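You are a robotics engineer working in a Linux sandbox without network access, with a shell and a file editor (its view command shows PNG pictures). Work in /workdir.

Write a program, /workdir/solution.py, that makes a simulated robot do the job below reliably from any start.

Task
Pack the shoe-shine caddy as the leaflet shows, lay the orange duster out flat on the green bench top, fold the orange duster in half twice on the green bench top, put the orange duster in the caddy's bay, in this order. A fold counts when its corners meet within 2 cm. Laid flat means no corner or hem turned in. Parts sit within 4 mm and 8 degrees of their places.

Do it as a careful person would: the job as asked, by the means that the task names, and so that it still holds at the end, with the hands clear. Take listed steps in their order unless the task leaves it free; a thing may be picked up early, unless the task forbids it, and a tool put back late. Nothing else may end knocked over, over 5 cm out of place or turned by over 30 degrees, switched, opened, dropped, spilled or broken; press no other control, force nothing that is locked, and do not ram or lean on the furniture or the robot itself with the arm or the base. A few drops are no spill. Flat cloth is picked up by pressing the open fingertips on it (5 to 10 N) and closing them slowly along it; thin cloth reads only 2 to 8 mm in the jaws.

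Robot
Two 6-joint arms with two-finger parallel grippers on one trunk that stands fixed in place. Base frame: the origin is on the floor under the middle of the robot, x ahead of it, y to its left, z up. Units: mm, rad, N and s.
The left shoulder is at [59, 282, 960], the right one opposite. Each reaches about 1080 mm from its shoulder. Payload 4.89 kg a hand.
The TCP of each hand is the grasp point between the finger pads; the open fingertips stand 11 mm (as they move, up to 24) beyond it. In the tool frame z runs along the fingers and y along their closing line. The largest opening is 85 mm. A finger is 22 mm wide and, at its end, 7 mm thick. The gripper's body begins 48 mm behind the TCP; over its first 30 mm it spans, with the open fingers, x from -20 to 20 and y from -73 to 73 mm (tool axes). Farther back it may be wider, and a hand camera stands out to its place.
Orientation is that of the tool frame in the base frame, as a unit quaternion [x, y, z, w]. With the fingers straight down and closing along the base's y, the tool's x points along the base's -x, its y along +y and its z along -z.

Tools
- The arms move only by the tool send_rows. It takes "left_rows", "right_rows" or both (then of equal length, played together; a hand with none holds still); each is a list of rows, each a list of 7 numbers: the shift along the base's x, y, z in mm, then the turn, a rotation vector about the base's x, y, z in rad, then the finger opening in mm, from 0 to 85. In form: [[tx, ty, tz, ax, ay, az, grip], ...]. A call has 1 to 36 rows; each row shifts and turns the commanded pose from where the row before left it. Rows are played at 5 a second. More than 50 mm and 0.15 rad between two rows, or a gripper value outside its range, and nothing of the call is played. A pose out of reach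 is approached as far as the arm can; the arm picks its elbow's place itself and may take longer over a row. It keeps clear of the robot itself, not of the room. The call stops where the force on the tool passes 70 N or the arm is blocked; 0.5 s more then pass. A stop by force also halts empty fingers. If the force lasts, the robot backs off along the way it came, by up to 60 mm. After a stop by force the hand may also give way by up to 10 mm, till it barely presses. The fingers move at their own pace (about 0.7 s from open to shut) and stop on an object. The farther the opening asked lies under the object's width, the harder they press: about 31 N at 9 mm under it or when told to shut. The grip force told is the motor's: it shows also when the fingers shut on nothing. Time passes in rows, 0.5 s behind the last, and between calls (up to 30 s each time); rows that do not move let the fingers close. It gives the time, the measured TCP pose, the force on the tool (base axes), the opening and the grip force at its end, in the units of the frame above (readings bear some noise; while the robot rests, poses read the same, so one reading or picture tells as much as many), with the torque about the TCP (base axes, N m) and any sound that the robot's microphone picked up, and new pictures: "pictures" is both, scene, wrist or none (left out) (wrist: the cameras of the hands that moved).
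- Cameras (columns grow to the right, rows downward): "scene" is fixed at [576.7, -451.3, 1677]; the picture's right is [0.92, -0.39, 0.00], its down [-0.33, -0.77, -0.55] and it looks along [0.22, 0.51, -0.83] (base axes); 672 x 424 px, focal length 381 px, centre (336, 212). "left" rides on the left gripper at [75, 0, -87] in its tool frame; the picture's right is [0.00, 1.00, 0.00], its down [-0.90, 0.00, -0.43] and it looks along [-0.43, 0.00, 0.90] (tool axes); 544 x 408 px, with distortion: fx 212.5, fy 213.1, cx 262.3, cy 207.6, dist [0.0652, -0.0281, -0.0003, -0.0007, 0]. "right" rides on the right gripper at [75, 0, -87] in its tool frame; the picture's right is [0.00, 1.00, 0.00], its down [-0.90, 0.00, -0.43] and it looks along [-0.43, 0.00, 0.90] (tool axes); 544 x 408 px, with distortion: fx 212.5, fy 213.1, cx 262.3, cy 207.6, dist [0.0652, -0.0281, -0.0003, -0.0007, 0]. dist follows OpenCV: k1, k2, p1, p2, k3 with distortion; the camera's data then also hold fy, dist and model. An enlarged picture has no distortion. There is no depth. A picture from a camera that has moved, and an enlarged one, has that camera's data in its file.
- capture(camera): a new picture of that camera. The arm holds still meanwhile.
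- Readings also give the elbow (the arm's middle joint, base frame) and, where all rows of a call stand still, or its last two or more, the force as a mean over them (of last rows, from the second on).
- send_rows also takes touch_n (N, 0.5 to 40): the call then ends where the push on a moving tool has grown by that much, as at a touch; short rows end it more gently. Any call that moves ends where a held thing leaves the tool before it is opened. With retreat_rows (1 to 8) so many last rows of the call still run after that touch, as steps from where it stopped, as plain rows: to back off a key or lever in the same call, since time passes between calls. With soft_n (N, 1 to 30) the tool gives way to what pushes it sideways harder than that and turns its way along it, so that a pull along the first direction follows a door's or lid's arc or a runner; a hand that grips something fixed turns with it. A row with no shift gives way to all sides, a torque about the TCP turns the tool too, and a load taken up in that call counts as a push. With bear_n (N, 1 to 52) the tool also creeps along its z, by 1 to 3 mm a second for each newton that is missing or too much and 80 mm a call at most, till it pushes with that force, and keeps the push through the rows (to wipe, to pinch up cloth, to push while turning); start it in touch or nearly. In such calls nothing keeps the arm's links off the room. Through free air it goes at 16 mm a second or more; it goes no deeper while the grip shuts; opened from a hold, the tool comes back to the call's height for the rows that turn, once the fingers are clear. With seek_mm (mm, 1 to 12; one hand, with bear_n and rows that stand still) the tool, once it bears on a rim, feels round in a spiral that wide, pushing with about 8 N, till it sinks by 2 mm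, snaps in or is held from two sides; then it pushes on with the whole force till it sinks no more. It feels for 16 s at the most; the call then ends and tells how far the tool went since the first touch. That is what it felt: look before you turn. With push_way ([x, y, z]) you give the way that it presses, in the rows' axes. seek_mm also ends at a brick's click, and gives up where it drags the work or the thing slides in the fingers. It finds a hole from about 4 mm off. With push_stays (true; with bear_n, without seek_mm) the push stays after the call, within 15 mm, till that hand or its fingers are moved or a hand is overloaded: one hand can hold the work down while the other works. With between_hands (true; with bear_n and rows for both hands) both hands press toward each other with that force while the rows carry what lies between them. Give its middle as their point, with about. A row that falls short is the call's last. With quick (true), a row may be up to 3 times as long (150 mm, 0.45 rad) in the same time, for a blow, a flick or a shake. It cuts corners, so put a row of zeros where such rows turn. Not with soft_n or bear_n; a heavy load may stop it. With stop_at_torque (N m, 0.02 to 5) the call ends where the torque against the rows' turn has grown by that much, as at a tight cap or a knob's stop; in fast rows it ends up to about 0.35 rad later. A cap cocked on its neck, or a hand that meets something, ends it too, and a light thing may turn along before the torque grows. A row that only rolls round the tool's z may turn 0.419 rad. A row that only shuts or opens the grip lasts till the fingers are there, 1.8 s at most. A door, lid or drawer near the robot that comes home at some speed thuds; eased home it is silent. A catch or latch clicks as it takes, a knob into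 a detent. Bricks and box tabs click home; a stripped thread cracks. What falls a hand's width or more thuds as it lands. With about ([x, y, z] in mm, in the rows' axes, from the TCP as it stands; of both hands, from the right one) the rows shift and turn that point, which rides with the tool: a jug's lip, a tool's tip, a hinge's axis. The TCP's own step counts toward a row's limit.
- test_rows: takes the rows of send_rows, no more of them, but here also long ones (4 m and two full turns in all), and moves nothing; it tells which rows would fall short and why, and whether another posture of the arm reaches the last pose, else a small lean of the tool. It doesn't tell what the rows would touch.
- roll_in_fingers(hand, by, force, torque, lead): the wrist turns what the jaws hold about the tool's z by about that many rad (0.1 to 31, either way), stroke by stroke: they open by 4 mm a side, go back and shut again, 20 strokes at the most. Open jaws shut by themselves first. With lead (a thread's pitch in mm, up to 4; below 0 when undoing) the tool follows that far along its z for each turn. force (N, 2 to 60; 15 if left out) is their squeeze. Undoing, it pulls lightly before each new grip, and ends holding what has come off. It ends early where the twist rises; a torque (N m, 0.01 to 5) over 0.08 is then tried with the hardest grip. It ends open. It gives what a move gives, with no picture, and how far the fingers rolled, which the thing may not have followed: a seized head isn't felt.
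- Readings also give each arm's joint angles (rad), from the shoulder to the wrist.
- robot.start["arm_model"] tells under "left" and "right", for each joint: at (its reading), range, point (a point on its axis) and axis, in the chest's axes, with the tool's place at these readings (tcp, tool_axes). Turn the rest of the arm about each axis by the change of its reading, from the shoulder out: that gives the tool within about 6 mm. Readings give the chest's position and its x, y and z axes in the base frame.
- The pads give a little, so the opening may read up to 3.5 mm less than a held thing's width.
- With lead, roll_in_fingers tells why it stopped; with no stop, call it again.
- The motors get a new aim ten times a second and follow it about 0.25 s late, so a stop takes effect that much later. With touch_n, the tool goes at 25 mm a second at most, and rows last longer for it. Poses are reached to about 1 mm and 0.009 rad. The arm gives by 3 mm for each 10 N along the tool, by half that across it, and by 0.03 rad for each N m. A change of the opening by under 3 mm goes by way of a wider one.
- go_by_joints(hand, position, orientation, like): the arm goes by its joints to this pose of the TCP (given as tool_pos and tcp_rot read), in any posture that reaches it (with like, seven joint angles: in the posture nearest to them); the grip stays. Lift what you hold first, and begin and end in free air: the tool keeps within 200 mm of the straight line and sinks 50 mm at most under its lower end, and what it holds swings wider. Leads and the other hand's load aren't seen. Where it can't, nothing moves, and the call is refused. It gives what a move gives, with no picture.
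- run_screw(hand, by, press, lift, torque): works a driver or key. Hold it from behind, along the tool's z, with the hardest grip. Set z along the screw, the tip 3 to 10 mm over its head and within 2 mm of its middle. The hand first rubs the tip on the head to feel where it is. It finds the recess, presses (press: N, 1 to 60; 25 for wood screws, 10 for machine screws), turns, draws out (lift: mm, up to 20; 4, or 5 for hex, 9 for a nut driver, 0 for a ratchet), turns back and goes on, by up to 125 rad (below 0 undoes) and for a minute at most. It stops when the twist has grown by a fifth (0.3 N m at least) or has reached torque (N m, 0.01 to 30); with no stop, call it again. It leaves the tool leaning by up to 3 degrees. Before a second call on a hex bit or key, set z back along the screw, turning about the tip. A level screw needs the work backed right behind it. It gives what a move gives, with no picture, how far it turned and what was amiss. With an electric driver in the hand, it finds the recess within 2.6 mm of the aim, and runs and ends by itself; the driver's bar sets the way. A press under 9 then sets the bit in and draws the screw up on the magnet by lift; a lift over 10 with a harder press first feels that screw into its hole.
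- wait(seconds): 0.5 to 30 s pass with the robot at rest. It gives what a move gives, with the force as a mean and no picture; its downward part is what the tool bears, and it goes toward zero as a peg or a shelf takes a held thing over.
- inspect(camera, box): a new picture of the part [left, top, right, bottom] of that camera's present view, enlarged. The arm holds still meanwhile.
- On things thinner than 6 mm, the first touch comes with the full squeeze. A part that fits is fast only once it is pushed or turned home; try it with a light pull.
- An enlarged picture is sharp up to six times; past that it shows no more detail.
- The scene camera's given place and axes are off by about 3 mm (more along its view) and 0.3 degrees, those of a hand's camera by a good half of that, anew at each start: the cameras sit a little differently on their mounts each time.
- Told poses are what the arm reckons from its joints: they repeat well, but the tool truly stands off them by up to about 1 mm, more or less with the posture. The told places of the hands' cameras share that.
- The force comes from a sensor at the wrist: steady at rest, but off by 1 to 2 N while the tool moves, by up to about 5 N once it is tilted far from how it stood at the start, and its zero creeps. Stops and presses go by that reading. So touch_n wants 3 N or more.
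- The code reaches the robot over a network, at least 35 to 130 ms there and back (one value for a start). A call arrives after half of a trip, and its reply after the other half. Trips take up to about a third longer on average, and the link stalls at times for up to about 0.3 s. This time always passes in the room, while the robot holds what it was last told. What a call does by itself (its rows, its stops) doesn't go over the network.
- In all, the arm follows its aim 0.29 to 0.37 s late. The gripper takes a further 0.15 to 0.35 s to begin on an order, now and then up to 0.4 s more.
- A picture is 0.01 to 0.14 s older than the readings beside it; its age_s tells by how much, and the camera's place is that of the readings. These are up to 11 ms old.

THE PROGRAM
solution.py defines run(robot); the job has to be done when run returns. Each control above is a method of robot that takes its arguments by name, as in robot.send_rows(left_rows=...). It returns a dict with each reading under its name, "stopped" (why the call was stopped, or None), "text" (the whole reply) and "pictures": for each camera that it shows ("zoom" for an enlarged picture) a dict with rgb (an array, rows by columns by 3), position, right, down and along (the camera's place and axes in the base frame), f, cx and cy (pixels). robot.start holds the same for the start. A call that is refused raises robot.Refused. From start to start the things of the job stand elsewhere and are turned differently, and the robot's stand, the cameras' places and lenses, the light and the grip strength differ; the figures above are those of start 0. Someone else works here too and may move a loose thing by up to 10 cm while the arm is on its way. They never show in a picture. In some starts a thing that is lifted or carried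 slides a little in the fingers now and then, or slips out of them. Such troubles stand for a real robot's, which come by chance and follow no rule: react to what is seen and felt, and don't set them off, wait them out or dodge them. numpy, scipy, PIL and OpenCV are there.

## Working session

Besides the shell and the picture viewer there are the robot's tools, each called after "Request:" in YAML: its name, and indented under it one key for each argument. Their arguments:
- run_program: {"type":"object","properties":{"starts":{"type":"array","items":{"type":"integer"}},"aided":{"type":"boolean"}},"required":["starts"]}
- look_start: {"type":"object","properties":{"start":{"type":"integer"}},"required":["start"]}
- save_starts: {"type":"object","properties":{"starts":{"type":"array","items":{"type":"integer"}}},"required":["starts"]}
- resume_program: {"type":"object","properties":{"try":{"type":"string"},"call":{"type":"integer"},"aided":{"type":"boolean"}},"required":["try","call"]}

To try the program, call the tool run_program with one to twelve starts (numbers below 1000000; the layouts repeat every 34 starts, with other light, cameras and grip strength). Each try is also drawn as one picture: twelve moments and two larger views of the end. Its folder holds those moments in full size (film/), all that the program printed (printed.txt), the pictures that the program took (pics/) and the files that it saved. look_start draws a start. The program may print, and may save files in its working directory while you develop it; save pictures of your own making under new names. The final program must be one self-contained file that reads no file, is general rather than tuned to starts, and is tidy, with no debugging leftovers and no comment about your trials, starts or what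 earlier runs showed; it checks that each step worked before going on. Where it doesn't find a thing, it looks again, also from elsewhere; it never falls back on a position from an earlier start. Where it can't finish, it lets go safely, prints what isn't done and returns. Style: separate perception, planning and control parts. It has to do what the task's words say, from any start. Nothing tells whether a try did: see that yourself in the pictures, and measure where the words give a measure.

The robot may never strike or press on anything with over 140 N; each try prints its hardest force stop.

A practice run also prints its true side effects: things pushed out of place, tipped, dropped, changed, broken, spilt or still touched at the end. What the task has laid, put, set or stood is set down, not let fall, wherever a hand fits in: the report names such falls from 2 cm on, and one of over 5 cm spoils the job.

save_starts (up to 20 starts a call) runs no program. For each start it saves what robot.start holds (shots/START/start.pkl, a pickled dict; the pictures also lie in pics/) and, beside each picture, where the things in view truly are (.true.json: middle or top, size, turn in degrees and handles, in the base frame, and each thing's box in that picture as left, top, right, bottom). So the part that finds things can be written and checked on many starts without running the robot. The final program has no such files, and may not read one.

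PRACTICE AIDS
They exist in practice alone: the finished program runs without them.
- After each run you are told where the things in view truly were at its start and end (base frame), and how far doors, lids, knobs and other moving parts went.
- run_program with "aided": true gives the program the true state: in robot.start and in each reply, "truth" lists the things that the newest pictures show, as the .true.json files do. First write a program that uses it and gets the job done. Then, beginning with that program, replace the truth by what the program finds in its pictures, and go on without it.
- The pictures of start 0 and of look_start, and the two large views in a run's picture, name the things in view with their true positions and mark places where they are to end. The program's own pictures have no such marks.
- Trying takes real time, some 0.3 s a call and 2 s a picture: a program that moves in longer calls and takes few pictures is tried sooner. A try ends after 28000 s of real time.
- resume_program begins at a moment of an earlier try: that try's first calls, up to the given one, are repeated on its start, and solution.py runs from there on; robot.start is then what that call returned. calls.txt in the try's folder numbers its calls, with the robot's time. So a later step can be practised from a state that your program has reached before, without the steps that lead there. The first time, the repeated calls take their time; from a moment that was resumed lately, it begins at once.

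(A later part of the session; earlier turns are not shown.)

```bash
cd /workdir; cat src/g_control.py src/h_work.py src/i_pack.py
```

```text
# ======================================================================================
# Control
# ======================================================================================

class Trouble(Exception):
    """A step that did not go as planned."""


class NoWay(Trouble):
    """A move that was not begun, as nothing clear leads there."""


class Hands:
    """Moves the two hands along straight lines between poses and keeps their readings."""

    ROWS_A_CALL = 36

    def __init__(self, robot):
        self.robot = robot
        self.reading = robot.start
        self.arms = {hand: Arm(robot.start, hand) for hand in HANDS}
        self.mounts = {}
        self.opening = {hand: 0.0 if self.squeeze(hand) > 5 else min(self.width(hand), 85.0)
                        for hand in HANDS}

    def pose(self, hand):
        return self.arms[hand].pose_from(self.reading, hand)

    def width(self, hand):
        return self.reading[hand + "_gripper_width"]

    def squeeze(self, hand):
        return self.reading[hand + "_gripper_force"]

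    def force(self, hand):
        return np.array(self.reading.get(hand + "_mean force", self.reading[hand + "_force"]))

    def send(self, rows, **options):
        """Play rows given by hand; tells why the robot stopped, or None."""
        count = len(next(iter(rows.values())))
        for first in range(0, count, self.ROWS_A_CALL):
            part = {hand + "_rows": np.round(some[first:first + self.ROWS_A_CALL], 4).tolist()
                    for hand, some in rows.items()}
            self.reading = self.robot.send_rows(**part, **options)
            for hand in rows:
                self.opening[hand] = part[hand + "_rows"][-1][6]
            if self.reading["stopped"]:
                return self.reading["stopped"]
        return None

    def rows_along(self, paths, opening, step, rest):
        """Rows that take each hand through its poses, all hands in step."""
        poses = {hand: [self.pose(hand)] for hand in paths}
        for goals in zip(*paths.values()):
            legs = {hand: (poses[hand][-1], goal) for hand, goal in zip(paths, goals)}
            count = max(max(np.linalg.norm(b.pos - a.pos) / step, a.turn_to(b) / 0.14)
                        for a, b in legs.values())
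            count = max(1, int(np.ceil(count)))
            for hand, (a, b) in legs.items():
                poses[hand] += [a.toward(b, (i + 1) / count) for i in range(count)]
        rows = {}
        for hand, line in poses.items():
            grip = opening.get(hand, self.opening[hand])
            line = line + [line[-1]] * rest
            rows[hand] = np.array([[*(b.pos - a.pos), *Rotation.from_matrix(b.rot @ a.rot.T).as_rotvec(), grip]
                                   for a, b in zip(line, line[1:])])
        return rows

    def move(self, paths, opening=None, step=48.0, rest=0, **options):
        """Go through the poses given by hand; tells why the robot stopped, or None."""
        return self.send(self.rows_along(paths, opening or {}, step, rest), **options)

    def work_jaws(self, openings, **options):
        """Go through the openings given by hand, standing still."""
        return self.send({hand: np.array([[0, 0, 0, 0, 0, 0, w] for w in widths], float)
                          for hand, widths in openings.items()}, **options)

    def sight(self, hand, box=None):
        """What a hand's camera shows, all of it or a box enlarged."""
        if box is None:
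            picture = self.robot.capture(camera=hand)["pictures"][hand]
        else:
            picture = self.robot.inspect(camera=hand, box=[int(v) for v in box])["pictures"]["zoom"]
        sight = Sight(picture, self.mounts.get(hand, np.eye(4)))
        for piece in finger_pieces(self.width(hand)):
            sight.cover(sight.hidden, out_of(self.pose(hand).frame, piece.corners))
        return sight

    def close_up(self, hand, points):
        """An enlarged sight that takes in these points."""
        lens = self.robot.start["pictures"][hand]
        start = self.arms[hand].pose_from(self.robot.start, hand)
        view = View(lens)
        pixels = view.project(out_of(start.frame, into(self.pose(hand).frame, points)))
        low, high = np.clip([pixels.min(0), pixels.max(0)], 0, view.size)
        size = view.size * np.clip(((high - low) / view.size).max(), 0.2, 1.0)
        corner = np.clip((low + high - size) / 2, 0, view.size - size)
        return self.sight(hand, [*corner, *(corner + size)])


class Workplace:
    """Leads the hands round the things on the bench and keeps the scene up to date."""

    FREE_OF_FINGERS = (100, 0, 425, 243)

    def __init__(self, robot):
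        self.hands = Hands(robot)
        self.arms = self.hands.arms
        self.scene = Scene([Part(kind, colour) for kind in LEAFLET_ORDER for colour in kind.colours])

    def obstacles(self, hand, but=None):
        """What a hand has to keep clear of once the other one is parked."""
        return obstacles_for(self.arms, self.scene, hand, but)

    def follow(self, paths, **options):
        """Go through poses in free air."""
        stop = self.hands.move(paths, **options)
        if stop or any(np.linalg.norm(self.hands.pose(hand).pos - way[-1].pos) > 14 for hand, way in paths.items()):
            raise Trouble(stop or "a hand fell short of its goal")

    def lead(self, hand, goal, opening):
        """Take an empty hand to a pose, round the other one as it stands."""
        arm, start = self.arms[hand], self.hands.pose(hand)
        if np.linalg.norm(start.pos - goal.pos) < 3 and start.turn_to(goal) < 0.03:
            return
        obstacles = obstacles_for(self.arms, self.scene, hand, other_at=self.hands.pose(other(hand)))
        way = plan_way(arm, start, goal, max(opening, self.hands.width(hand)), obstacles)
        if way is None:
            raise NoWay(f"no clear way for the {hand} hand")
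        self.follow({hand: way}, opening={hand: opening}, rest=1)

    def park(self, hand):
        self.lead(hand, parked_pose(self.arms[hand], self.scene), 85.0)

    def travel(self, hand, goal, opening=85.0):
        """Take an empty hand to a pose, the other one out of its way."""
        self.park(other(hand))
        self.lead(hand, goal, opening)

    def bring(self, goals, opening):
        """Take one empty hand or both to their poses."""
        starts = {hand: self.hands.pose(hand) for hand in goals}
        if all(np.linalg.norm((starts[hand].pos - goal.pos)[:2]) < 110 for hand, goal in goals.items()) and len(goals) > 1:
            paths = {hand: [starts[hand].toward(goal, share) for share in (0.25, 0.5, 0.75, 1)] for hand, goal in goals.items()}
            if paths_are_clear(self.arms, self.scene, paths, 85):
                self.follow({hand: [goal] for hand, goal in goals.items()}, opening=dict.fromkeys(goals, opening))
                return
        first, *second = sorted(goals, key=lambda hand: np.linalg.norm(self.hands.pose(hand).pos - goals[hand].pos))
        self.travel(first, goals[first], opening)
        for hand in second:
            self.lead(hand, goals[hand], opening)

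    def rise(self, hand, by):
        """Draw a hand straight up, and toward its shoulder where it could not reach otherwise."""
        arm, pose = self.arms[hand], self.hands.pose(hand)
        inward = at(unit((arm.base - pose.pos)[:2]), 0)
        ways = [[pose.moved(30 * UP), pose.moved(by * UP + back * inward)] for back in (0, 15, -15, 40)]
        self.hands.move({hand: next((way for way in ways if arm.reaches(way[-1])), ways[0][:1])}, step=25)

    def go_to_look(self, hand, target, distance, turn=0.0):
        """Bring a hand's camera over a point; tells whether the arm can do that."""
        poses = look_poses(self.arms[hand], at(target, BENCH_Z), distance, self.obstacles(hand), turn)
        for pose in itertools.islice(poses, 0, 7, 3):
            try:
                self.travel(hand, pose)
                return True
            except NoWay:
                continue
        return False

    def look(self, hand, target, distance, turn=0.0):
        """Sights from over a point: one, or none where the arm can't get there."""
        return [self.hands.sight(hand, self.FREE_OF_FINGERS)] if self.go_to_look(hand, target, distance, turn) else []

    def nearer_hand(self, xy):
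        return min(HANDS, key=lambda hand: np.linalg.norm(self.arms[hand].base[:2] - xy[:2]) + 120 * (hand == "left"))

    def get_bearings(self):
        """Find the caddy, the bench and the leaflet from high above."""
        scene, sights, best = self.scene, [], 0.65
        for target in ((540, -80), (720, -120), (450, -130), (600, 100), (850, 0)):
            if best < 0.8 and self.go_to_look("right", target, 560, turn=-0.4):
                sights.append(self.hands.sight("right"))
                caddy, found = find_caddy(sights[-1]) or (None, 0.0)
                if found > best:
                    scene.caddy, best = caddy, found
        if scene.caddy is None:
            raise Trouble("the caddy is not to be seen")
        for spot in ((170, 0, 0), (-100, -330, 0)):
            scene.bench = find_bench(sights)
            if self.go_to_look("right", out_of(scene.caddy, spot), 520, turn=-0.3):
                sights.append(self.hands.sight("right"))
        scene.bench = find_bench(sights)
        scene.leaflet = min(filter(None, (find_leaflet(sight, scene) for sight in sights)),
                            key=lambda pieces: pieces[0][1].half_width, default=[])

    def calibrate(self, hand):
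        """Learn how a hand's camera sits by looking at the caddy from several sides."""
        if hand in self.hands.mounts:
            return
        target = out_of(self.scene.caddy, (60, 0, 0))
        for _ in range(2):
            sights = [sight for distance, turn in ((260, -1.9), (400, 0.0), (260, 1.4))
                      for sight in self.look(hand, target, distance, turn)]
            mount, caddy, found = fit_mount(sights, self.scene.caddy)
            if len(sights) > 1 and found > 0.6:
                self.hands.mounts[hand], self.scene.caddy = mount, caddy
                return
            self.refind_caddy(hand)
        raise Trouble(f"the {hand} camera can't make out the caddy")

    def refind_caddy(self, hand):
        for distance, turn in ((480, 0.0), (560, 0.8)):
            if self.go_to_look(hand, out_of(self.scene.caddy, (-60, 0, 0)), distance, turn):
                caddy, found = find_caddy(self.hands.sight(hand)) or (None, 0.0)
                if found > 0.65:
                    self.scene.caddy = caddy
                    return
        raise Trouble("the caddy is lost from sight")

    def check_parts(self, sight):
        """Forget the places of loose parts that the sight shows not to be there."""
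        for part in self.scene.loose:
            shown = None if part.frame is None else top_shown(sight, part.kind, part.frame)
            if shown is not None and shown < 0.75:
                part.frame = None

    def survey(self):
        """Search the bench for the loose parts whose place is not known, beside the caddy first."""
        scene, sights = self.scene, []
        rounds = [[(-110, -260), (-110, -430), (70, -430), (220, -370), (90, -240)],
                  [(0, -330), (-100, 0), (120, 0), (300, -250), (-100, 260), (150, 260)]]
        for spots in rounds:
            for spot in spots:
                target = out_of(scene.caddy, at(spot, 0))
                hand = "right" if spot[1] <= 0 else "left"
                self.calibrate(hand)
                sights += self.look(hand, target, 400)
            for sight in sights:
                self.check_parts(sight)
            find_parts(sights, scene)
            if not scene.missing:
                return


# ======================================================================================
# The job: packing the caddy
# ======================================================================================

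class Packer:
    """Seats the parts in the leaflet's order."""

    TRIES = 7

    def __init__(self, place):
        self.place, self.hands, self.scene = place, place.hands, place.scene
        self.sought = set()  # parts that the last search did not find

    def pack(self):
        place, scene = self.place, self.scene
        read_dots(place.look("right", out_of(scene.caddy, (100, 0, 0)), 330), scene)
        for kind in LEAFLET_ORDER:
            while parts := [part for part in scene.loose if part.kind is kind]:
                self.pack_part(choose_next(place.arms, scene, parts))

    def pack_part(self, part):
        for _ in range(self.TRIES):
            try:
                self.make_trip(part)
            except Trouble as trouble:
                print(f"{part.name}: {trouble}; looking again")
                self.let_go()
            if part.packed:
                return
        raise Trouble(f"the {part.name} is not in its place")

    def let_go(self):
        for hand in HANDS:
            if self.hands.pose(hand).pos[2] < BENCH_Z + 140:
                self.place.rise(hand, 90)

    def locate(self, part):
        """Make sure where the part and its neighbours stand."""
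        if part.frame is not None:
            hand = self.place.nearer_hand(part.frame[:2, 3])
            self.place.calibrate(hand)
            for sight in self.place.look(hand, part.frame[:2, 3], 340):
                self.place.check_parts(sight)
        if part.frame is None or not self.scene.missing <= self.sought:
            note("survey", part, [one.name for one in self.scene.loose if one.frame is None])
            self.place.survey()
            self.sought = self.scene.missing
            note("surveyed", part)
        if part.frame is None:
            raise Trouble("not to be seen")

    def make_trip(self, part):
        self.locate(part)
        trip = TransferPlanner(self.place.arms, self.scene, part).plan()
        if trip is None:
            raise Trouble("no way to move it")
        self.place.calibrate(trip.pick.grasp.hand)
        origin = self.take(part, trip.pick)
        try:
            self.carry(part, trip.put)
            if trip.seats:
                self.seat(part, trip.put)
            else:
                self.set_down(part, trip.put)
                part.relayed = True
        except Trouble as trouble:
            note("trouble", part, trouble)
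            if self.holds(origin.grasp):
                self.carry(part, origin)
                self.set_down(part, origin)
                self.place.refind_caddy(origin.grasp.hand)
            raise

    def holds(self, grasp):
        hand = grasp.hand
        return self.hands.opening[hand] == 0 and -4.5 < self.hands.width(hand) - grasp.width < 2.5

    def take(self, part, stand):
        """Close the jaws on a part; gives the stand as it truly was."""
        hands, hand, kind = self.hands, stand.grasp.hand, part.kind
        self.place.travel(hand, hover(self.place.arms[hand], stand.pose), stand.opening)
        sight = hands.close_up(hand, out_of(part.frame, kind.foot.corners * 1.3))
        frame, found = fit_part([sight], kind, part.frame)
        note("pick", part, frame, found, stand)
        part.frame = None
        if (top_shown(sight, kind, frame) or 0) < 0.8 or found < 0.5:
            raise Trouble("it is not where it was")
        stand = stand.carried_to(frame)
        self.place.follow({hand: [stand.pose.at_height(hands.pose(hand).pos[2] - 10)]})
        if hands.move({hand: [stand.pose]}, step=8, touch_n=6) and hands.move({hand: [stand.pose]}, step=4, touch_n=4):
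            raise Trouble("the fingers met something on the way down")
        self.settle(hand, stand.pose)
        hands.work_jaws({hand: [0, 0]})
        note("gripped", part, hand)
        if not self.holds(stand.grasp):
            hands.work_jaws({hand: [stand.opening] * 2})
            raise Trouble("the jaws did not close on it")
        return stand

    def settle(self, hand, pose):
        for _ in range(2):
            if np.linalg.norm(self.hands.pose(hand).pos - pose.pos) > 0.6:
                self.hands.move({hand: [pose]}, rest=1)

    def carry(self, part, stand):
        """Lift the held part and bring it over a stand."""
        grasp, hand = stand.grasp, stand.grasp.hand
        arm, start = self.place.arms[hand], self.hands.pose(hand)
        if start.pos[2] < stand.pose.pos[2] + 25:
            start = hover(arm, start) or start.moved(30 * UP)
        way = plan_carry(arm, start, hover(arm, stand.pose), grasp.width,
                         self.place.obstacles(hand, but=part), load_points(grasp.hold, part.kind))
        if way is None:
            raise Trouble("no clear way to carry it")
        self.place.follow({hand: [start, *way]}, step=30, rest=1)
        if not self.holds(grasp):
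            raise Trouble("it slipped out of the fingers")

    def aim(self, part, stand):
        """The pose that brings the part's foot, as the part now sits in the jaws, to a stand."""
        hands, grasp, hand = self.hands, stand.grasp, stand.grasp.hand
        pose = hands.pose(hand)
        sight = hands.close_up(hand, out_of(pose.frame @ grasp.hold, part.kind.foot.corners * 1.3))
        hold, found = fit_held(sight, part.kind, pose, grasp.hold)
        note("held", part, hold, found, stand)
        return stand.pose.moved(stand.pose.rot @ (grasp.hold - hold)[:3, 3] * (found > 0.5))

    def set_down(self, part, stand):
        hand = stand.grasp.hand
        goal = self.aim(part, stand)
        self.hands.move({hand: [goal.moved(14 * UP)]}, step=20)
        self.hands.move({hand: [goal.moved(-4 * UP)]}, step=3, touch_n=4)
        self.release(stand)
        part.frame = stand.frame

    def release(self, stand):
        hand = stand.grasp.hand
        self.hands.work_jaws({hand: [stand.opening] * 2})
        self.place.rise(hand, 70)

    def sight_holes(self, part, grasp):
        """Make sure where the caddy stands, looking past the held part."""
        hands, scene = self.hands, self.scene
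        sight = hands.sight(grasp.hand, (62, 0, 462, 300))
        sight.cover(sight.hidden, out_of(hands.pose(grasp.hand).frame @ grasp.hold, part.kind.foot.corners * 1.1))
        for packed in (one for one in scene.parts if one.packed):
            sight.cover(sight.hidden, out_of(scene.seat(packed), packed.kind.foot.corners))
        caddy, found = fit_caddy([sight], scene.caddy)
        note("caddy", part, caddy, found)
        if found < 0.5:
            raise Trouble("the caddy is not where it was")
        scene.caddy = caddy

    def seat(self, part, stand):
        hand = stand.grasp.hand
        for _ in range(3):
            self.sight_holes(part, stand.grasp)
            stand = stand.carried_to(self.scene.seat(part))
            if self.insert(part, stand, self.aim(part, stand)):
                self.release(stand)
                part.packed = True
                note("left", part, hand)
                return
            self.carry(part, stand)
        raise Trouble("it does not go into its hole")

    def insert(self, part, stand, goal):
        """Lower the held part into its hole, feeling for it if need be; tells whether it is in."""
        hands, hand = self.hands, stand.grasp.hand
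        press = dict(push_way=DOWN, bear_n=5)

        def high():
            if not self.holds(stand.grasp):
                raise Trouble("it slipped out of the fingers")
            return hands.pose(hand).pos[2] - goal.pos[2] > 2.5

        above = goal.moved((CADDY_TOP - CADDY_FLOOR + 5) * UP)
        self.place.follow({hand: [above.at_height(hands.pose(hand).pos[2]), above]}, step=20, rest=1)
        self.settle(hand, above)
        stop = hands.move({hand: [goal.moved(-2 * UP * (not stand.tip))]}, step=2, touch_n=6)
        note("down", part, hand, goal, stop)
        if high():
            hands.work_jaws({hand: [0, 0, 0]}, seek_mm=4, **press)
            note("seek", part, hand, goal, None)
        if high() and not part.kind.round:
            for shift in (2.5, -5.0):
                if high():
                    hands.move({hand: [hands.pose(hand).moved(shift * stand.frame[:3, 0])]}, step=1, rest=2, **press)
                    note("slide", part, hand, goal, None)
        return not high()
```

```bash
cd /workdir; cat src/j_cloth.py; cat exp/dev.py exp/cl.py exp/pk.py
```

```text
# ======================================================================================
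# The job: the duster
# ======================================================================================

class ClothHands:
    """What the hands do with cloth: pinch, carry, release, wipe and pat."""

    def __init__(self, place):
        self.place, self.hands, self.arms = place, place.hands, place.arms
        self.misses = dict.fromkeys(HANDS, 0)  # pinches in a row that each hand has lost

    def press_down(self, openings, force, **options):
        for _ in range(3):
            self.hands.work_jaws({hand: [opening] * 4 for hand, opening in openings.items()},
                                 bear_n=force, push_way=DOWN, **options)
            if min(self.hands.force(hand)[2] for hand in openings) > 0.6 * force:
                break

    def set_on(self, handling):
        """Bring the fingertips down on the cloth, and press."""
        hands, grips = self.hands, handling.grips
        openings = {hand: pinch.opening for hand, pinch in handling.pinches.items()}
        self.place.bring({hand: hover(self.arms[hand], grip) for hand, grip in grips.items()}, max(openings.values()))
        hands.move({hand: [grip.moved(25 * UP)] for hand, grip in grips.items()}, opening=openings)
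        hands.move({hand: [grip.moved(3 * UP)] for hand, grip in grips.items()}, step=8, touch_n=10)
        self.press_down(openings, handling.force)

    def slide_jaws(self, handling, last, step):
        """Change the openings while pressing down. The inner fingertips stay where they are."""
        count = 1 + int(min(abs(pinch.opening - last) for pinch in handling.pinches.values()) / step)
        rows = {}
        for hand, pinch in handling.pinches.items():
            widths = np.linspace(pinch.opening, last, count)
            rows[hand] = np.array([[*pinch.inward * (a - b) / 2, fingertip(b) - fingertip(a),
                                    *left_of(pinch.inward) * (pinch.roll(a) - pinch.roll(b)), 0, b]
                                   for a, b in zip(widths, widths[1:])])
        self.hands.send(rows, bear_n=handling.force, push_way=DOWN)

    def take(self, handling):
        """Press the open fingertips on the cloth and close them along it."""
        hands, grips = self.hands, handling.grips
        note("plan", None, handling)
        self.set_on(handling)
        self.slide_jaws(handling, 9.0, 3.3)
        hands.work_jaws({hand: [0] for hand in grips})
        for _ in range(3):
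            if min(hands.squeeze(hand) for hand in grips) < 12:
                hands.send({hand: np.tile([0, 0, 0.4, 0, 0, 0, 0], (4, 1)) for hand in grips})
        note("pinched", None, handling)
        self.check_hold(grips)

    def stroke(self, handling):
        if handling:
            self.set_on(handling)
            self.slide_jaws(handling, STROKE["wide"], 6.0)
            self.draw_back(handling.grips)

    def stroke_on(self, rims, outward, z=CLOTH_Z):
        """Stroke out what the hands have just let go."""
        self.stroke(plan_strokes(self.arms, self.place.scene, rims, outward, {hand: self.hands.pose(hand) for hand in rims}, z))

    def stroke_out(self, rim, outward, depth, z=CLOTH_Z):
        """Stroke out a flap that falls short of a point of the rim by so much."""
        for back in (0,) if depth < 27 else (min(2 * depth - 45, 35), 0):
            near = {hand: self.hands.pose(hand) for hand in HANDS}
            self.stroke(plan_stroke(self.arms, self.place.scene, rim - back * outward, outward, z, near))

    def holds(self, hand):
        return self.hands.opening[hand] == 0 and self.hands.width(hand) > 0.8

    def check_hold(self, hands):
        empty = [hand for hand in hands if not self.holds(hand)]
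        for hand in empty:
            self.misses[hand] += 1
        if empty:
            raise Trouble("it is not in the jaws")

    def carry(self, paths, step=35):
        try:
            self.place.follow(paths, step=step, rest=2)
        finally:
            self.check_hold(paths)

    def draw_back(self, hands):
        """Draw the fingers back along themselves."""
        poses = {hand: self.hands.pose(hand) for hand in hands}
        self.hands.move({hand: [pose.moved(-50 * pose.rot[:, 2])] for hand, pose in poses.items()}, step=17)

    def release(self, hands):
        self.hands.work_jaws({hand: [27, 27] for hand in hands})
        self.draw_back(hands)

    def unpinch(self, handling):
        """Open the jaws as they were closed, so that the ruck between them lies down again, and lift them."""
        hands, rows = self.hands, {}
        for hand, pinch in handling.pinches.items():
            inward = turn2(hands.pose(hand).yaw - handling.grips[hand].yaw) @ pinch.inward
            rows[hand] = np.array([[*-inward * pinch.opening / 8, 0, 0, 0, 0, share * pinch.opening]
                                   for share in (0.3, 0.55, 0.8, 1.05)])
        hands.send(rows)
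        hands.move({hand: [hands.pose(hand).moved(30 * UP)] for hand in rows}, step=15)
        for hand in rows:
            self.place.rise(hand, 60)

    def let_go(self, site):
        """Set down whatever the jaws still hold, and lift the hands clear."""
        hands = self.hands
        if holding := [hand for hand in HANDS if self.holds(hand)]:
            hand = max(holding, key=hands.width)
            hands.work_jaws({other(hand): [40, 40]})
            if hands.pose(hand).pos[2] > BENCH_Z + 70:
                self.place.rise(other(hand), 60)
                self.place.park(other(hand))
                hands.move({hand: plan_lowering(self.arms, self.place.scene, site, hand, hands.pose(hand))}, step=35, rest=2)
        hands.work_jaws({hand: [40, 40] for hand in HANDS})
        for hand in HANDS:
            if hands.pose(hand).pos[2] < BENCH_Z + 100:
                self.place.rise(hand, 80)


class Folder:
    """Lays the duster flat, folds it twice and puts it in the bay."""

    ROUNDS, SPREADS = 5, 24

    def __init__(self, place):
        self.place, self.hands, self.scene, self.arms = place, place.hands, place.scene, place.arms
        self.cloth = ClothHands(place)
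        self.expected = out_of(self.scene.caddy, (-30, 290, 0))[:2]
        self.site = None
        self.chance = np.random.default_rng(0)

    def look(self, thickness=2.0):
        """Find the duster, first where it should be."""
        spots = [self.expected] + [out_of(self.scene.caddy, (x, y, 0))[:2] for x, y in
                                   ((-30, 290), (-30, -290), (-60, 0), (-30, 560), (220, 400), (-30, -480), (220, -380))]
        for spot in spots:
            for distance in (420, 490):
                hand = self.place.nearer_hand(spot)
                aim = spot + 0.1 * distance * unit(self.arms[hand].base[:2] - spot)
                sights = self.place.look(hand, aim, distance) or self.place.look(other(hand), aim, distance)
                duster = find_duster(sights[0], self.scene, self.scene.floor_at(spot) + thickness) if sights else None
                if duster is None:
                    break
                self.expected = spot = duster.middle
                if duster.whole or distance > 420:
                    note("seen", None, duster)
                    return duster
        raise Trouble("the duster is not to be seen")

    def recover(self, trouble):
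        print(f"duster: {trouble}; looking again")
        self.cloth.let_go(self.site)

    def stretch(self, yaws, station):
        """Draw the hands apart till the cloth between them is taut; gives their span then."""
        hands, site = self.hands, self.site
        across = at(left_of(heading(site.yaw)), 0)

        def span():
            return (tip_of(hands.pose("left")) - tip_of(hands.pose("right"))) @ across

        def pull():
            return (hands.force("right") - hands.force("left")) @ across / 2

        slack = pull()
        for _ in range(6):
            paths = site.paths(self.arms, yaws, min(span() + 90, 375), [station])
            if span() > 370 or not paths_are_clear(self.arms, self.scene, paths, 0):
                break
            hands.move(paths, step=2.5, touch_n=3)
            hands.work_jaws({hand: [0, 0, 0] for hand in HANDS})
            self.cloth.check_hold(HANDS)
            if pull() - slack > 1.5:
                return span() - (pull() - slack - 1.0) / 0.6
        return span()

    def spread(self, handling):
        site, cloth = self.site, self.cloth
        cloth.take(handling)
        cloth.carry({hand: path[:1 - len(site.DRAW)] for hand, path in handling.paths.items()})
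        self.expected, cloth.misses = site.middle, dict.fromkeys(HANDS, 0)
        yaws = {hand: path[-1].yaw for hand, path in handling.paths.items()}
        span = self.stretch(yaws, site.DRAW[0])
        draws = (site.paths(self.arms, yaws, width, site.DRAW) for width in np.arange(span, 90, -20))
        planned = {hand: path[-len(site.DRAW):] for hand, path in handling.paths.items()}
        cloth.carry(next((paths for paths in draws if paths_are_clear(self.arms, self.scene, paths, 30)), planned))
        outward = -heading(site.yaw)
        rims = {hand: tip_of(self.hands.pose(hand))[:2] + 42 * outward for hand in HANDS}
        cloth.release(HANDS)
        if span > 200:
            cloth.stroke_on(rims, outward)

    def move_over(self, duster):
        """Take the duster up by some spot of its edge, and draw it out over the site."""
        outline = duster.outline
        for tried, i in enumerate(self.chance.integers(len(outline), size=40)):
            inward = left_of(unit(outline[(i + 12) % len(outline)] - outline[i - 12]))
            edge = outline[i] + 1.5 * max(tried - 10, 0) * inward
            pinch = Pinch(edge, inward, 50.0, z=self.scene.floor_at(edge) + 2)
            if handling := plan_move(self.arms, self.scene, self.site, pinch):
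                self.cloth.take(handling)
                self.cloth.carry(handling.paths)
                self.cloth.unpinch(handling)
                self.expected = self.site.middle
                return
        raise Trouble("it can't be taken up")

    def smooth_out(self, duster):
        """Stroke out the hems and corners that are turned in on top, as the near ones always are.
        What is tucked under comes on top when the duster is turned over."""
        for _ in range(2):
            flaws = [flaw for flaw in duster.flaws if flaw.depth > FLAT] if FLAT < duster.turned_in < 30 else []
            if not flaws or not all(flaw.way @ heading(self.site.yaw) < -0.3 or duster.flap_shows(flaw)
                                    for flaw in flaws if flaw.depth > max(flaw.depth for flaw in flaws) - 1):
                break
            flaw = max(flaws, key=lambda flaw: flaw.depth - 4 * flaw.way @ heading(self.site.yaw))
            note("flaw", None, flaw, self.site)
            for rim, depth in flaw.spots:
                if depth > 0.7 * FLAT:
                    self.cloth.stroke_out(rim, flaw.way, depth)
            duster = self.look()
        return duster

    def flatten(self):
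        """Spread and wipe the duster till it lies flat; gives the plan of its first fold."""
        best, stale = 0.0, 0
        for count in range(self.SPREADS):
            duster = self.look()
            self.site = self.site or next(find_sites(self.arms, self.scene, duster.middle), None)
            if self.site is None:
                raise Trouble("there is no room to lay the duster out")
            try:
                duster = self.smooth_out(duster)
                if duster.turned_in <= FLAT + max(count - 10, 0) / 2 and (fold := plan_first_fold(self.arms, self.scene, self.site, duster)):
                    return fold
                best, stale = (duster.share, 0) if duster.share > min(best + 0.03, 0.85) else (best, stale + 1)
                spreads = list(itertools.islice(plan_spreads(self.arms, self.scene, self.site, duster, self.cloth.misses), 2))
                if spreads and stale < 4:
                    self.spread(spreads[-1 if stale == 2 else 0])
                else:
                    best = 0.0
                    self.move_over(duster)
            except Trouble as trouble:
                self.recover(trouble)
        raise Trouble("the duster does not lie flat")

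    def neaten(self, way, length, thickness):
        """Stroke out what is turned back at the side that has just been folded a way, and check the fold."""
        for last in (False, False, False, True):
            duster = self.look(thickness)
            note("neaten", None, duster, way, length, self)
            if duster.misfit(length, DUSTER_SIDE / 2) > 25:
                break
            rims, outward = duster.lanes(way)
            curls = [duster.curl(rim, outward) for rim in rims]
            if max(curls) < (20 if last else 14):
                return duster
            for rim, curl in zip(rims, curls):
                if curl >= 14 and not last:
                    self.cloth.stroke_out(rim, outward, curl, BENCH_Z + thickness)
        raise Trouble("it is not folded neatly")

    def fold_once(self, fold):
        self.cloth.take(fold)
        self.cloth.carry(fold.paths, step=25)
        self.cloth.release(HANDS)
        self.cloth.stroke_on({hand: pinch.edge + DUSTER_SIDE * pinch.inward for hand, pinch in fold.pinches.items()}, fold.way, CLOTH_Z + 1)
        self.expected = self.expected + DUSTER_SIDE / 4 * fold.way
        return self.neaten(fold.way, DUSTER_SIDE, 4)

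    def fold_again(self, duster, spine):
        """Fold the halved duster across its spine; gives how it lies then, and the way that its end was turned."""
        fold = next(plan_second_folds(self.arms, self.scene, duster, spine), None)
        if fold is None:
            raise Trouble("the second fold is out of reach")
        self.cloth.take(fold)
        self.cloth.carry(fold.paths, step=25)
        note("laid", None, fold)
        self.cloth.release(fold.paths)
        note("turned", None, fold, spine)
        self.expected = self.expected + DUSTER_SIDE / 4 * fold.way
        return self.neaten(fold.way, DUSTER_SIDE / 2, 8), fold.way

    def stow(self, duster, way, spine):
        handling = plan_stow(self.arms, self.scene, duster, way - spine)
        if handling is None:
            raise Trouble("there is no way to the bay")
        self.cloth.take(handling)
        self.cloth.carry(handling.paths, step=25)
        note("laid", None, handling)
        self.cloth.unpinch(handling)
        self.expected = out_of(self.scene.caddy, at(BAY.middle, 0))[:2]
        duster = self.look(8)
        note("stowed", None, handling, duster, self, way, spine)

    def finish(self):
        for _ in range(self.ROUNDS):
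            fold = self.flatten()
            note("flat")
            try:
                self.stow(*self.fold_again(self.fold_once(fold), -fold.way), -fold.way)
                return
            except Trouble as trouble:
                self.recover(trouble)
        raise Trouble("the duster is not folded in the bay")


# ---------------- dev helpers ----------------
import time, pickle, os
START=int(os.getcwd().split("start")[-1]) if "start" in os.getcwd() else 0
class Spy:
    """wraps the robot: logs calls, keeps truth and pictures"""
    def __init__(s,robot,verbose=True):
        s._r=robot; s.start=robot.start; s.Refused=robot.Refused; s.n=0; s.t0=time.time(); s.log=[]; s.hist=[]; s.verbose=verbose
        s.truth={t['name']:t for t in robot.start.get('truth',[])}; s.last=robot.start
    def __getattr__(s,name):
        f=getattr(s._r,name)
        def call(**k):
            r=f(**k); s.n+=1
            if 'left_tool_pos' in r: s.last=r
            s.hist.append((s.n,name,k,{a:b for a,b in r.items() if a!='pictures'}))
            s.truth.update({t['name']:t for t in r.get('truth',[])})
            for c,p in (r.get('pictures') or {}).items(): s.log.append((s.n,c,p,r.get('truth')))
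            known=('left_','right_','clock','chest','left joints allow','right joints allow')
            extra=[l for l in r['text'].split('\n') if not l.startswith(known) and 'of its own' not in l and l.strip()]
            extra=[l for l in extra if 'changed by as much' not in l and 'stops so far' not in l and 'hardest press' not in l]
            if extra and s.verbose and name not in('capture','inspect'): print('      call',s.n,name,'|'.join(extra)[:75])
            return r
        return call
    def save(s): pickle.dump(s.log,open('log.pkl','wb')); pickle.dump(s.hist,open('hist.pkl','wb'))
    def show(s,tag,*hs):
        l=s.last; print(f"[{s.n} t={l['clock']} real={time.time()-s.t0:.0f}]",tag,*[f"{h[0].upper()} {l[h+'_tool_pos']} F{l[h+'_force']} w{l[h+'_gripper_width']} gf{l[h+'_gripper_force']}" for h in hs])
    def duster(s,quiet=False):
        d=s.truth.get('orange duster')
        if d and not quiet:
            C=np.array(d['own_corners']); print('     duster own',C.astype(int).tolist(),'sides',np.linalg.norm(C-np.roll(C,-1,0),axis=1).astype(int).tolist(),'top',d['top_z'],'open',d['lies_open'])
        return d
_logf=open('dev.txt','a',buffering=1)
import builtins
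def print(*a,**k): builtins.print(*a,**k,file=_logf)
import os
START=int(os.getcwd().split('start')[-1]); VAR=START//34
def P(x,y,z,yaw=0,lean=(0,0)): return Pose(np.array([x,y,z],float),yaw,np.array(lean,float))
def reach(H,h,pose,way=None):
    a=H.arms[h]
    for t in np.arange(0,1.2,0.04):
        w=unit((pose.pos-a.base)[:2])
        if way is not None: w=way*np.sign(way@w)
        p=replace(pose,lean=w*t)
        if a.reaches(p): return p
    print('UNREACHABLE',h,pose); return pose
def bench(R):
    b=np.array(R.truth['green bench top']['top']); return b[0]-355,b[1]
def look(H,h,c,z=1060):
    H.move({h:[reach(H,h,P(c[0]+10,c[1],z))]},opening={h:85}); v=H.enlarged(h,[100,0,425,240]); H.robot.duster()
    x0,by=bench(H.robot); g=Grid([x0,by+14],[x0+480,by+520],1.0); im=v.sample(v.rgb,g.points(742))
    m=(orangeness(im)>0.03)&(im[...,2]<0.6*im[...,0]); m=ndimage.binary_opening(ndimage.binary_fill_holes(m))
    o=trace_outline(m,g); print('     area',int(np.sqrt(cv2.contourArea(o.astype(np.float32)))),'rect',np.round(cv2.minAreaRect(o.astype(np.float32))[1]))
    return find_corners(o)
def touch(H,h,zmax=772):
    for i in range(3):
        H.move({h:[H.pose(h).at_height(750)]},touch_n=4,step=10)
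        if H.pose(h).pos[2]<zmax: break
def pinch(H,hs,w,force=7,n=3):
    for h in hs: touch(H,h)
    H.work_jaws({h:[w,*np.linspace(w,8,n+1)[1:]] for h in hs},bear_n=force); H.robot.show('bear',*hs)
    H.work_jaws({h:[0,0] for h in hs}); H.robot.show('pinched',*hs)
def ny(a,ref=0): return ref+wrap(a-ref,np.pi)
def match(cs,p): return min(cs,key=lambda k:np.linalg.norm(k.tip-np.array(p[:2])))
SPY=PLACE=None
np.set_printoptions(precision=1,suppress=True,linewidth=200)
def note(tag,part=None,*a):
    R=SPY; t=R.truth.get(part.name) if part else None; head=f"[{R.n} {R.last['clock']}] {tag} {part.name if part else ''}"
    if tag=='pick':
        fr,found,st=a; g=st.grasp
        print(head,f"{g.hand} pitch {g.pitch} grip {g.grip} yaw {st.pose.yaw:.2f} open {st.opening} found {found:.2f} moved",fr[:2,3]-part.frame[:2,3],'err',fr[:2,3]-t['centre'][:2] if t else None, '' if part.kind.round or not t else f"{np.degrees(wrap(yaw_of(fr)-np.radians(t['yaw']),np.pi)):.1f}")
    elif tag=='gripped': print(head,R.last[a[0]+'_gripper_width'],R.last[a[0]+'_gripper_force'],R.last[a[0]+'_force'])
    elif tag=='held':
        hold,found,st=a; g=st.grasp; pose=PLACE.hands.pose(g.hand); nom=pose.frame@g.hold; now=pose.frame@hold
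        mid=np.array([0,0,part.kind.cap.high/2+.25])
        print(head,f'found {found:.2f} yaw {pose.yaw:.2f} tip {st.tip:.2f} foot shift',now[:3,3]-nom[:3,3],f'tilt {np.degrees(np.arccos(min(1,now[:3,2]@nom[:3,2]))):.1f}','true',(t['centre']-out_of(nom,mid),t['tilt']) if t else None)
        R.extra.append((R.n,part.name,pose.frame,g.hold,PLACE.hands.mounts[g.hand],PLACE.hands.width(g.hand),t))
    elif tag=='caddy': print(head,f'found {a[1]:.2f} moved',a[0][:2,3]-PLACE.scene.caddy[:2,3],f'yaw {np.degrees(yaw_of(a[0])):.2f}')
    elif tag in('down','seek','slide'): print(head,PLACE.hands.pose(a[0]).pos-a[1].pos,R.last[a[0]+'_force'],R.last[a[0]+'_ft_torque'],(a[2] or '')[:30])
    elif tag=='surveyed': print(head,[(p.name[:3]+p.name[-3:],None if p.frame is None else np.round(np.linalg.norm(p.frame[:2,3]-R.truth[p.name]['centre'][:2]),1).item()) for p in PLACE.scene.loose if p.frame is None or np.linalg.norm(p.frame[:2,3]-R.truth[p.name]['centre'][:2])>4])
    elif tag=='left':
        PLACE.hands.close_up(a[0],out_of(PLACE.scene.seat(part),part.kind.foot.corners*1.5)); t=R.truth[part.name]; c=R.truth['shoe-shine caddy']
        print(head,'true in caddy',turn2(-np.radians(c['yaw']+90))@(np.array(t['centre'][:2])-c['centre'][:2])-part.hole,'foot',t['foot_top_z'][0],'tilt',t['tilt'],'caddy',c['centre'][:2],c['yaw'])
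    else: print(head,*a)
def run(robot):
    global SPY,PLACE
    SPY=R=Spy(robot); PLACE=place=Workplace(R); R.extra=[]; sc=place.scene
    try:
        place.get_bearings(); x0,by=bench(R)
        print('bench err',sc.bench-[x0,by-695],'caddy err',sc.caddy[:2,3]-[x0+220,by-110],'leaflet',[(f[:2,3],round(np.degrees(yaw_of(f)),1),p.half_width) for f,p in sc.leaflet[1:]],R.truth.get('leaflet',{}).get('centre'))
        place.calibrate('right'); print('mount',place.hands.mounts['right'][:3,3],'caddy err',sc.caddy[:2,3]-[x0+220,by-110])
        Packer(place).pack()
    except Trouble as e: print('GAVE UP',e)
    finally:
        pickle.dump(R.extra,open('extra.pkl','wb')); R.save(); print('real',time.time()-R.t0)
```

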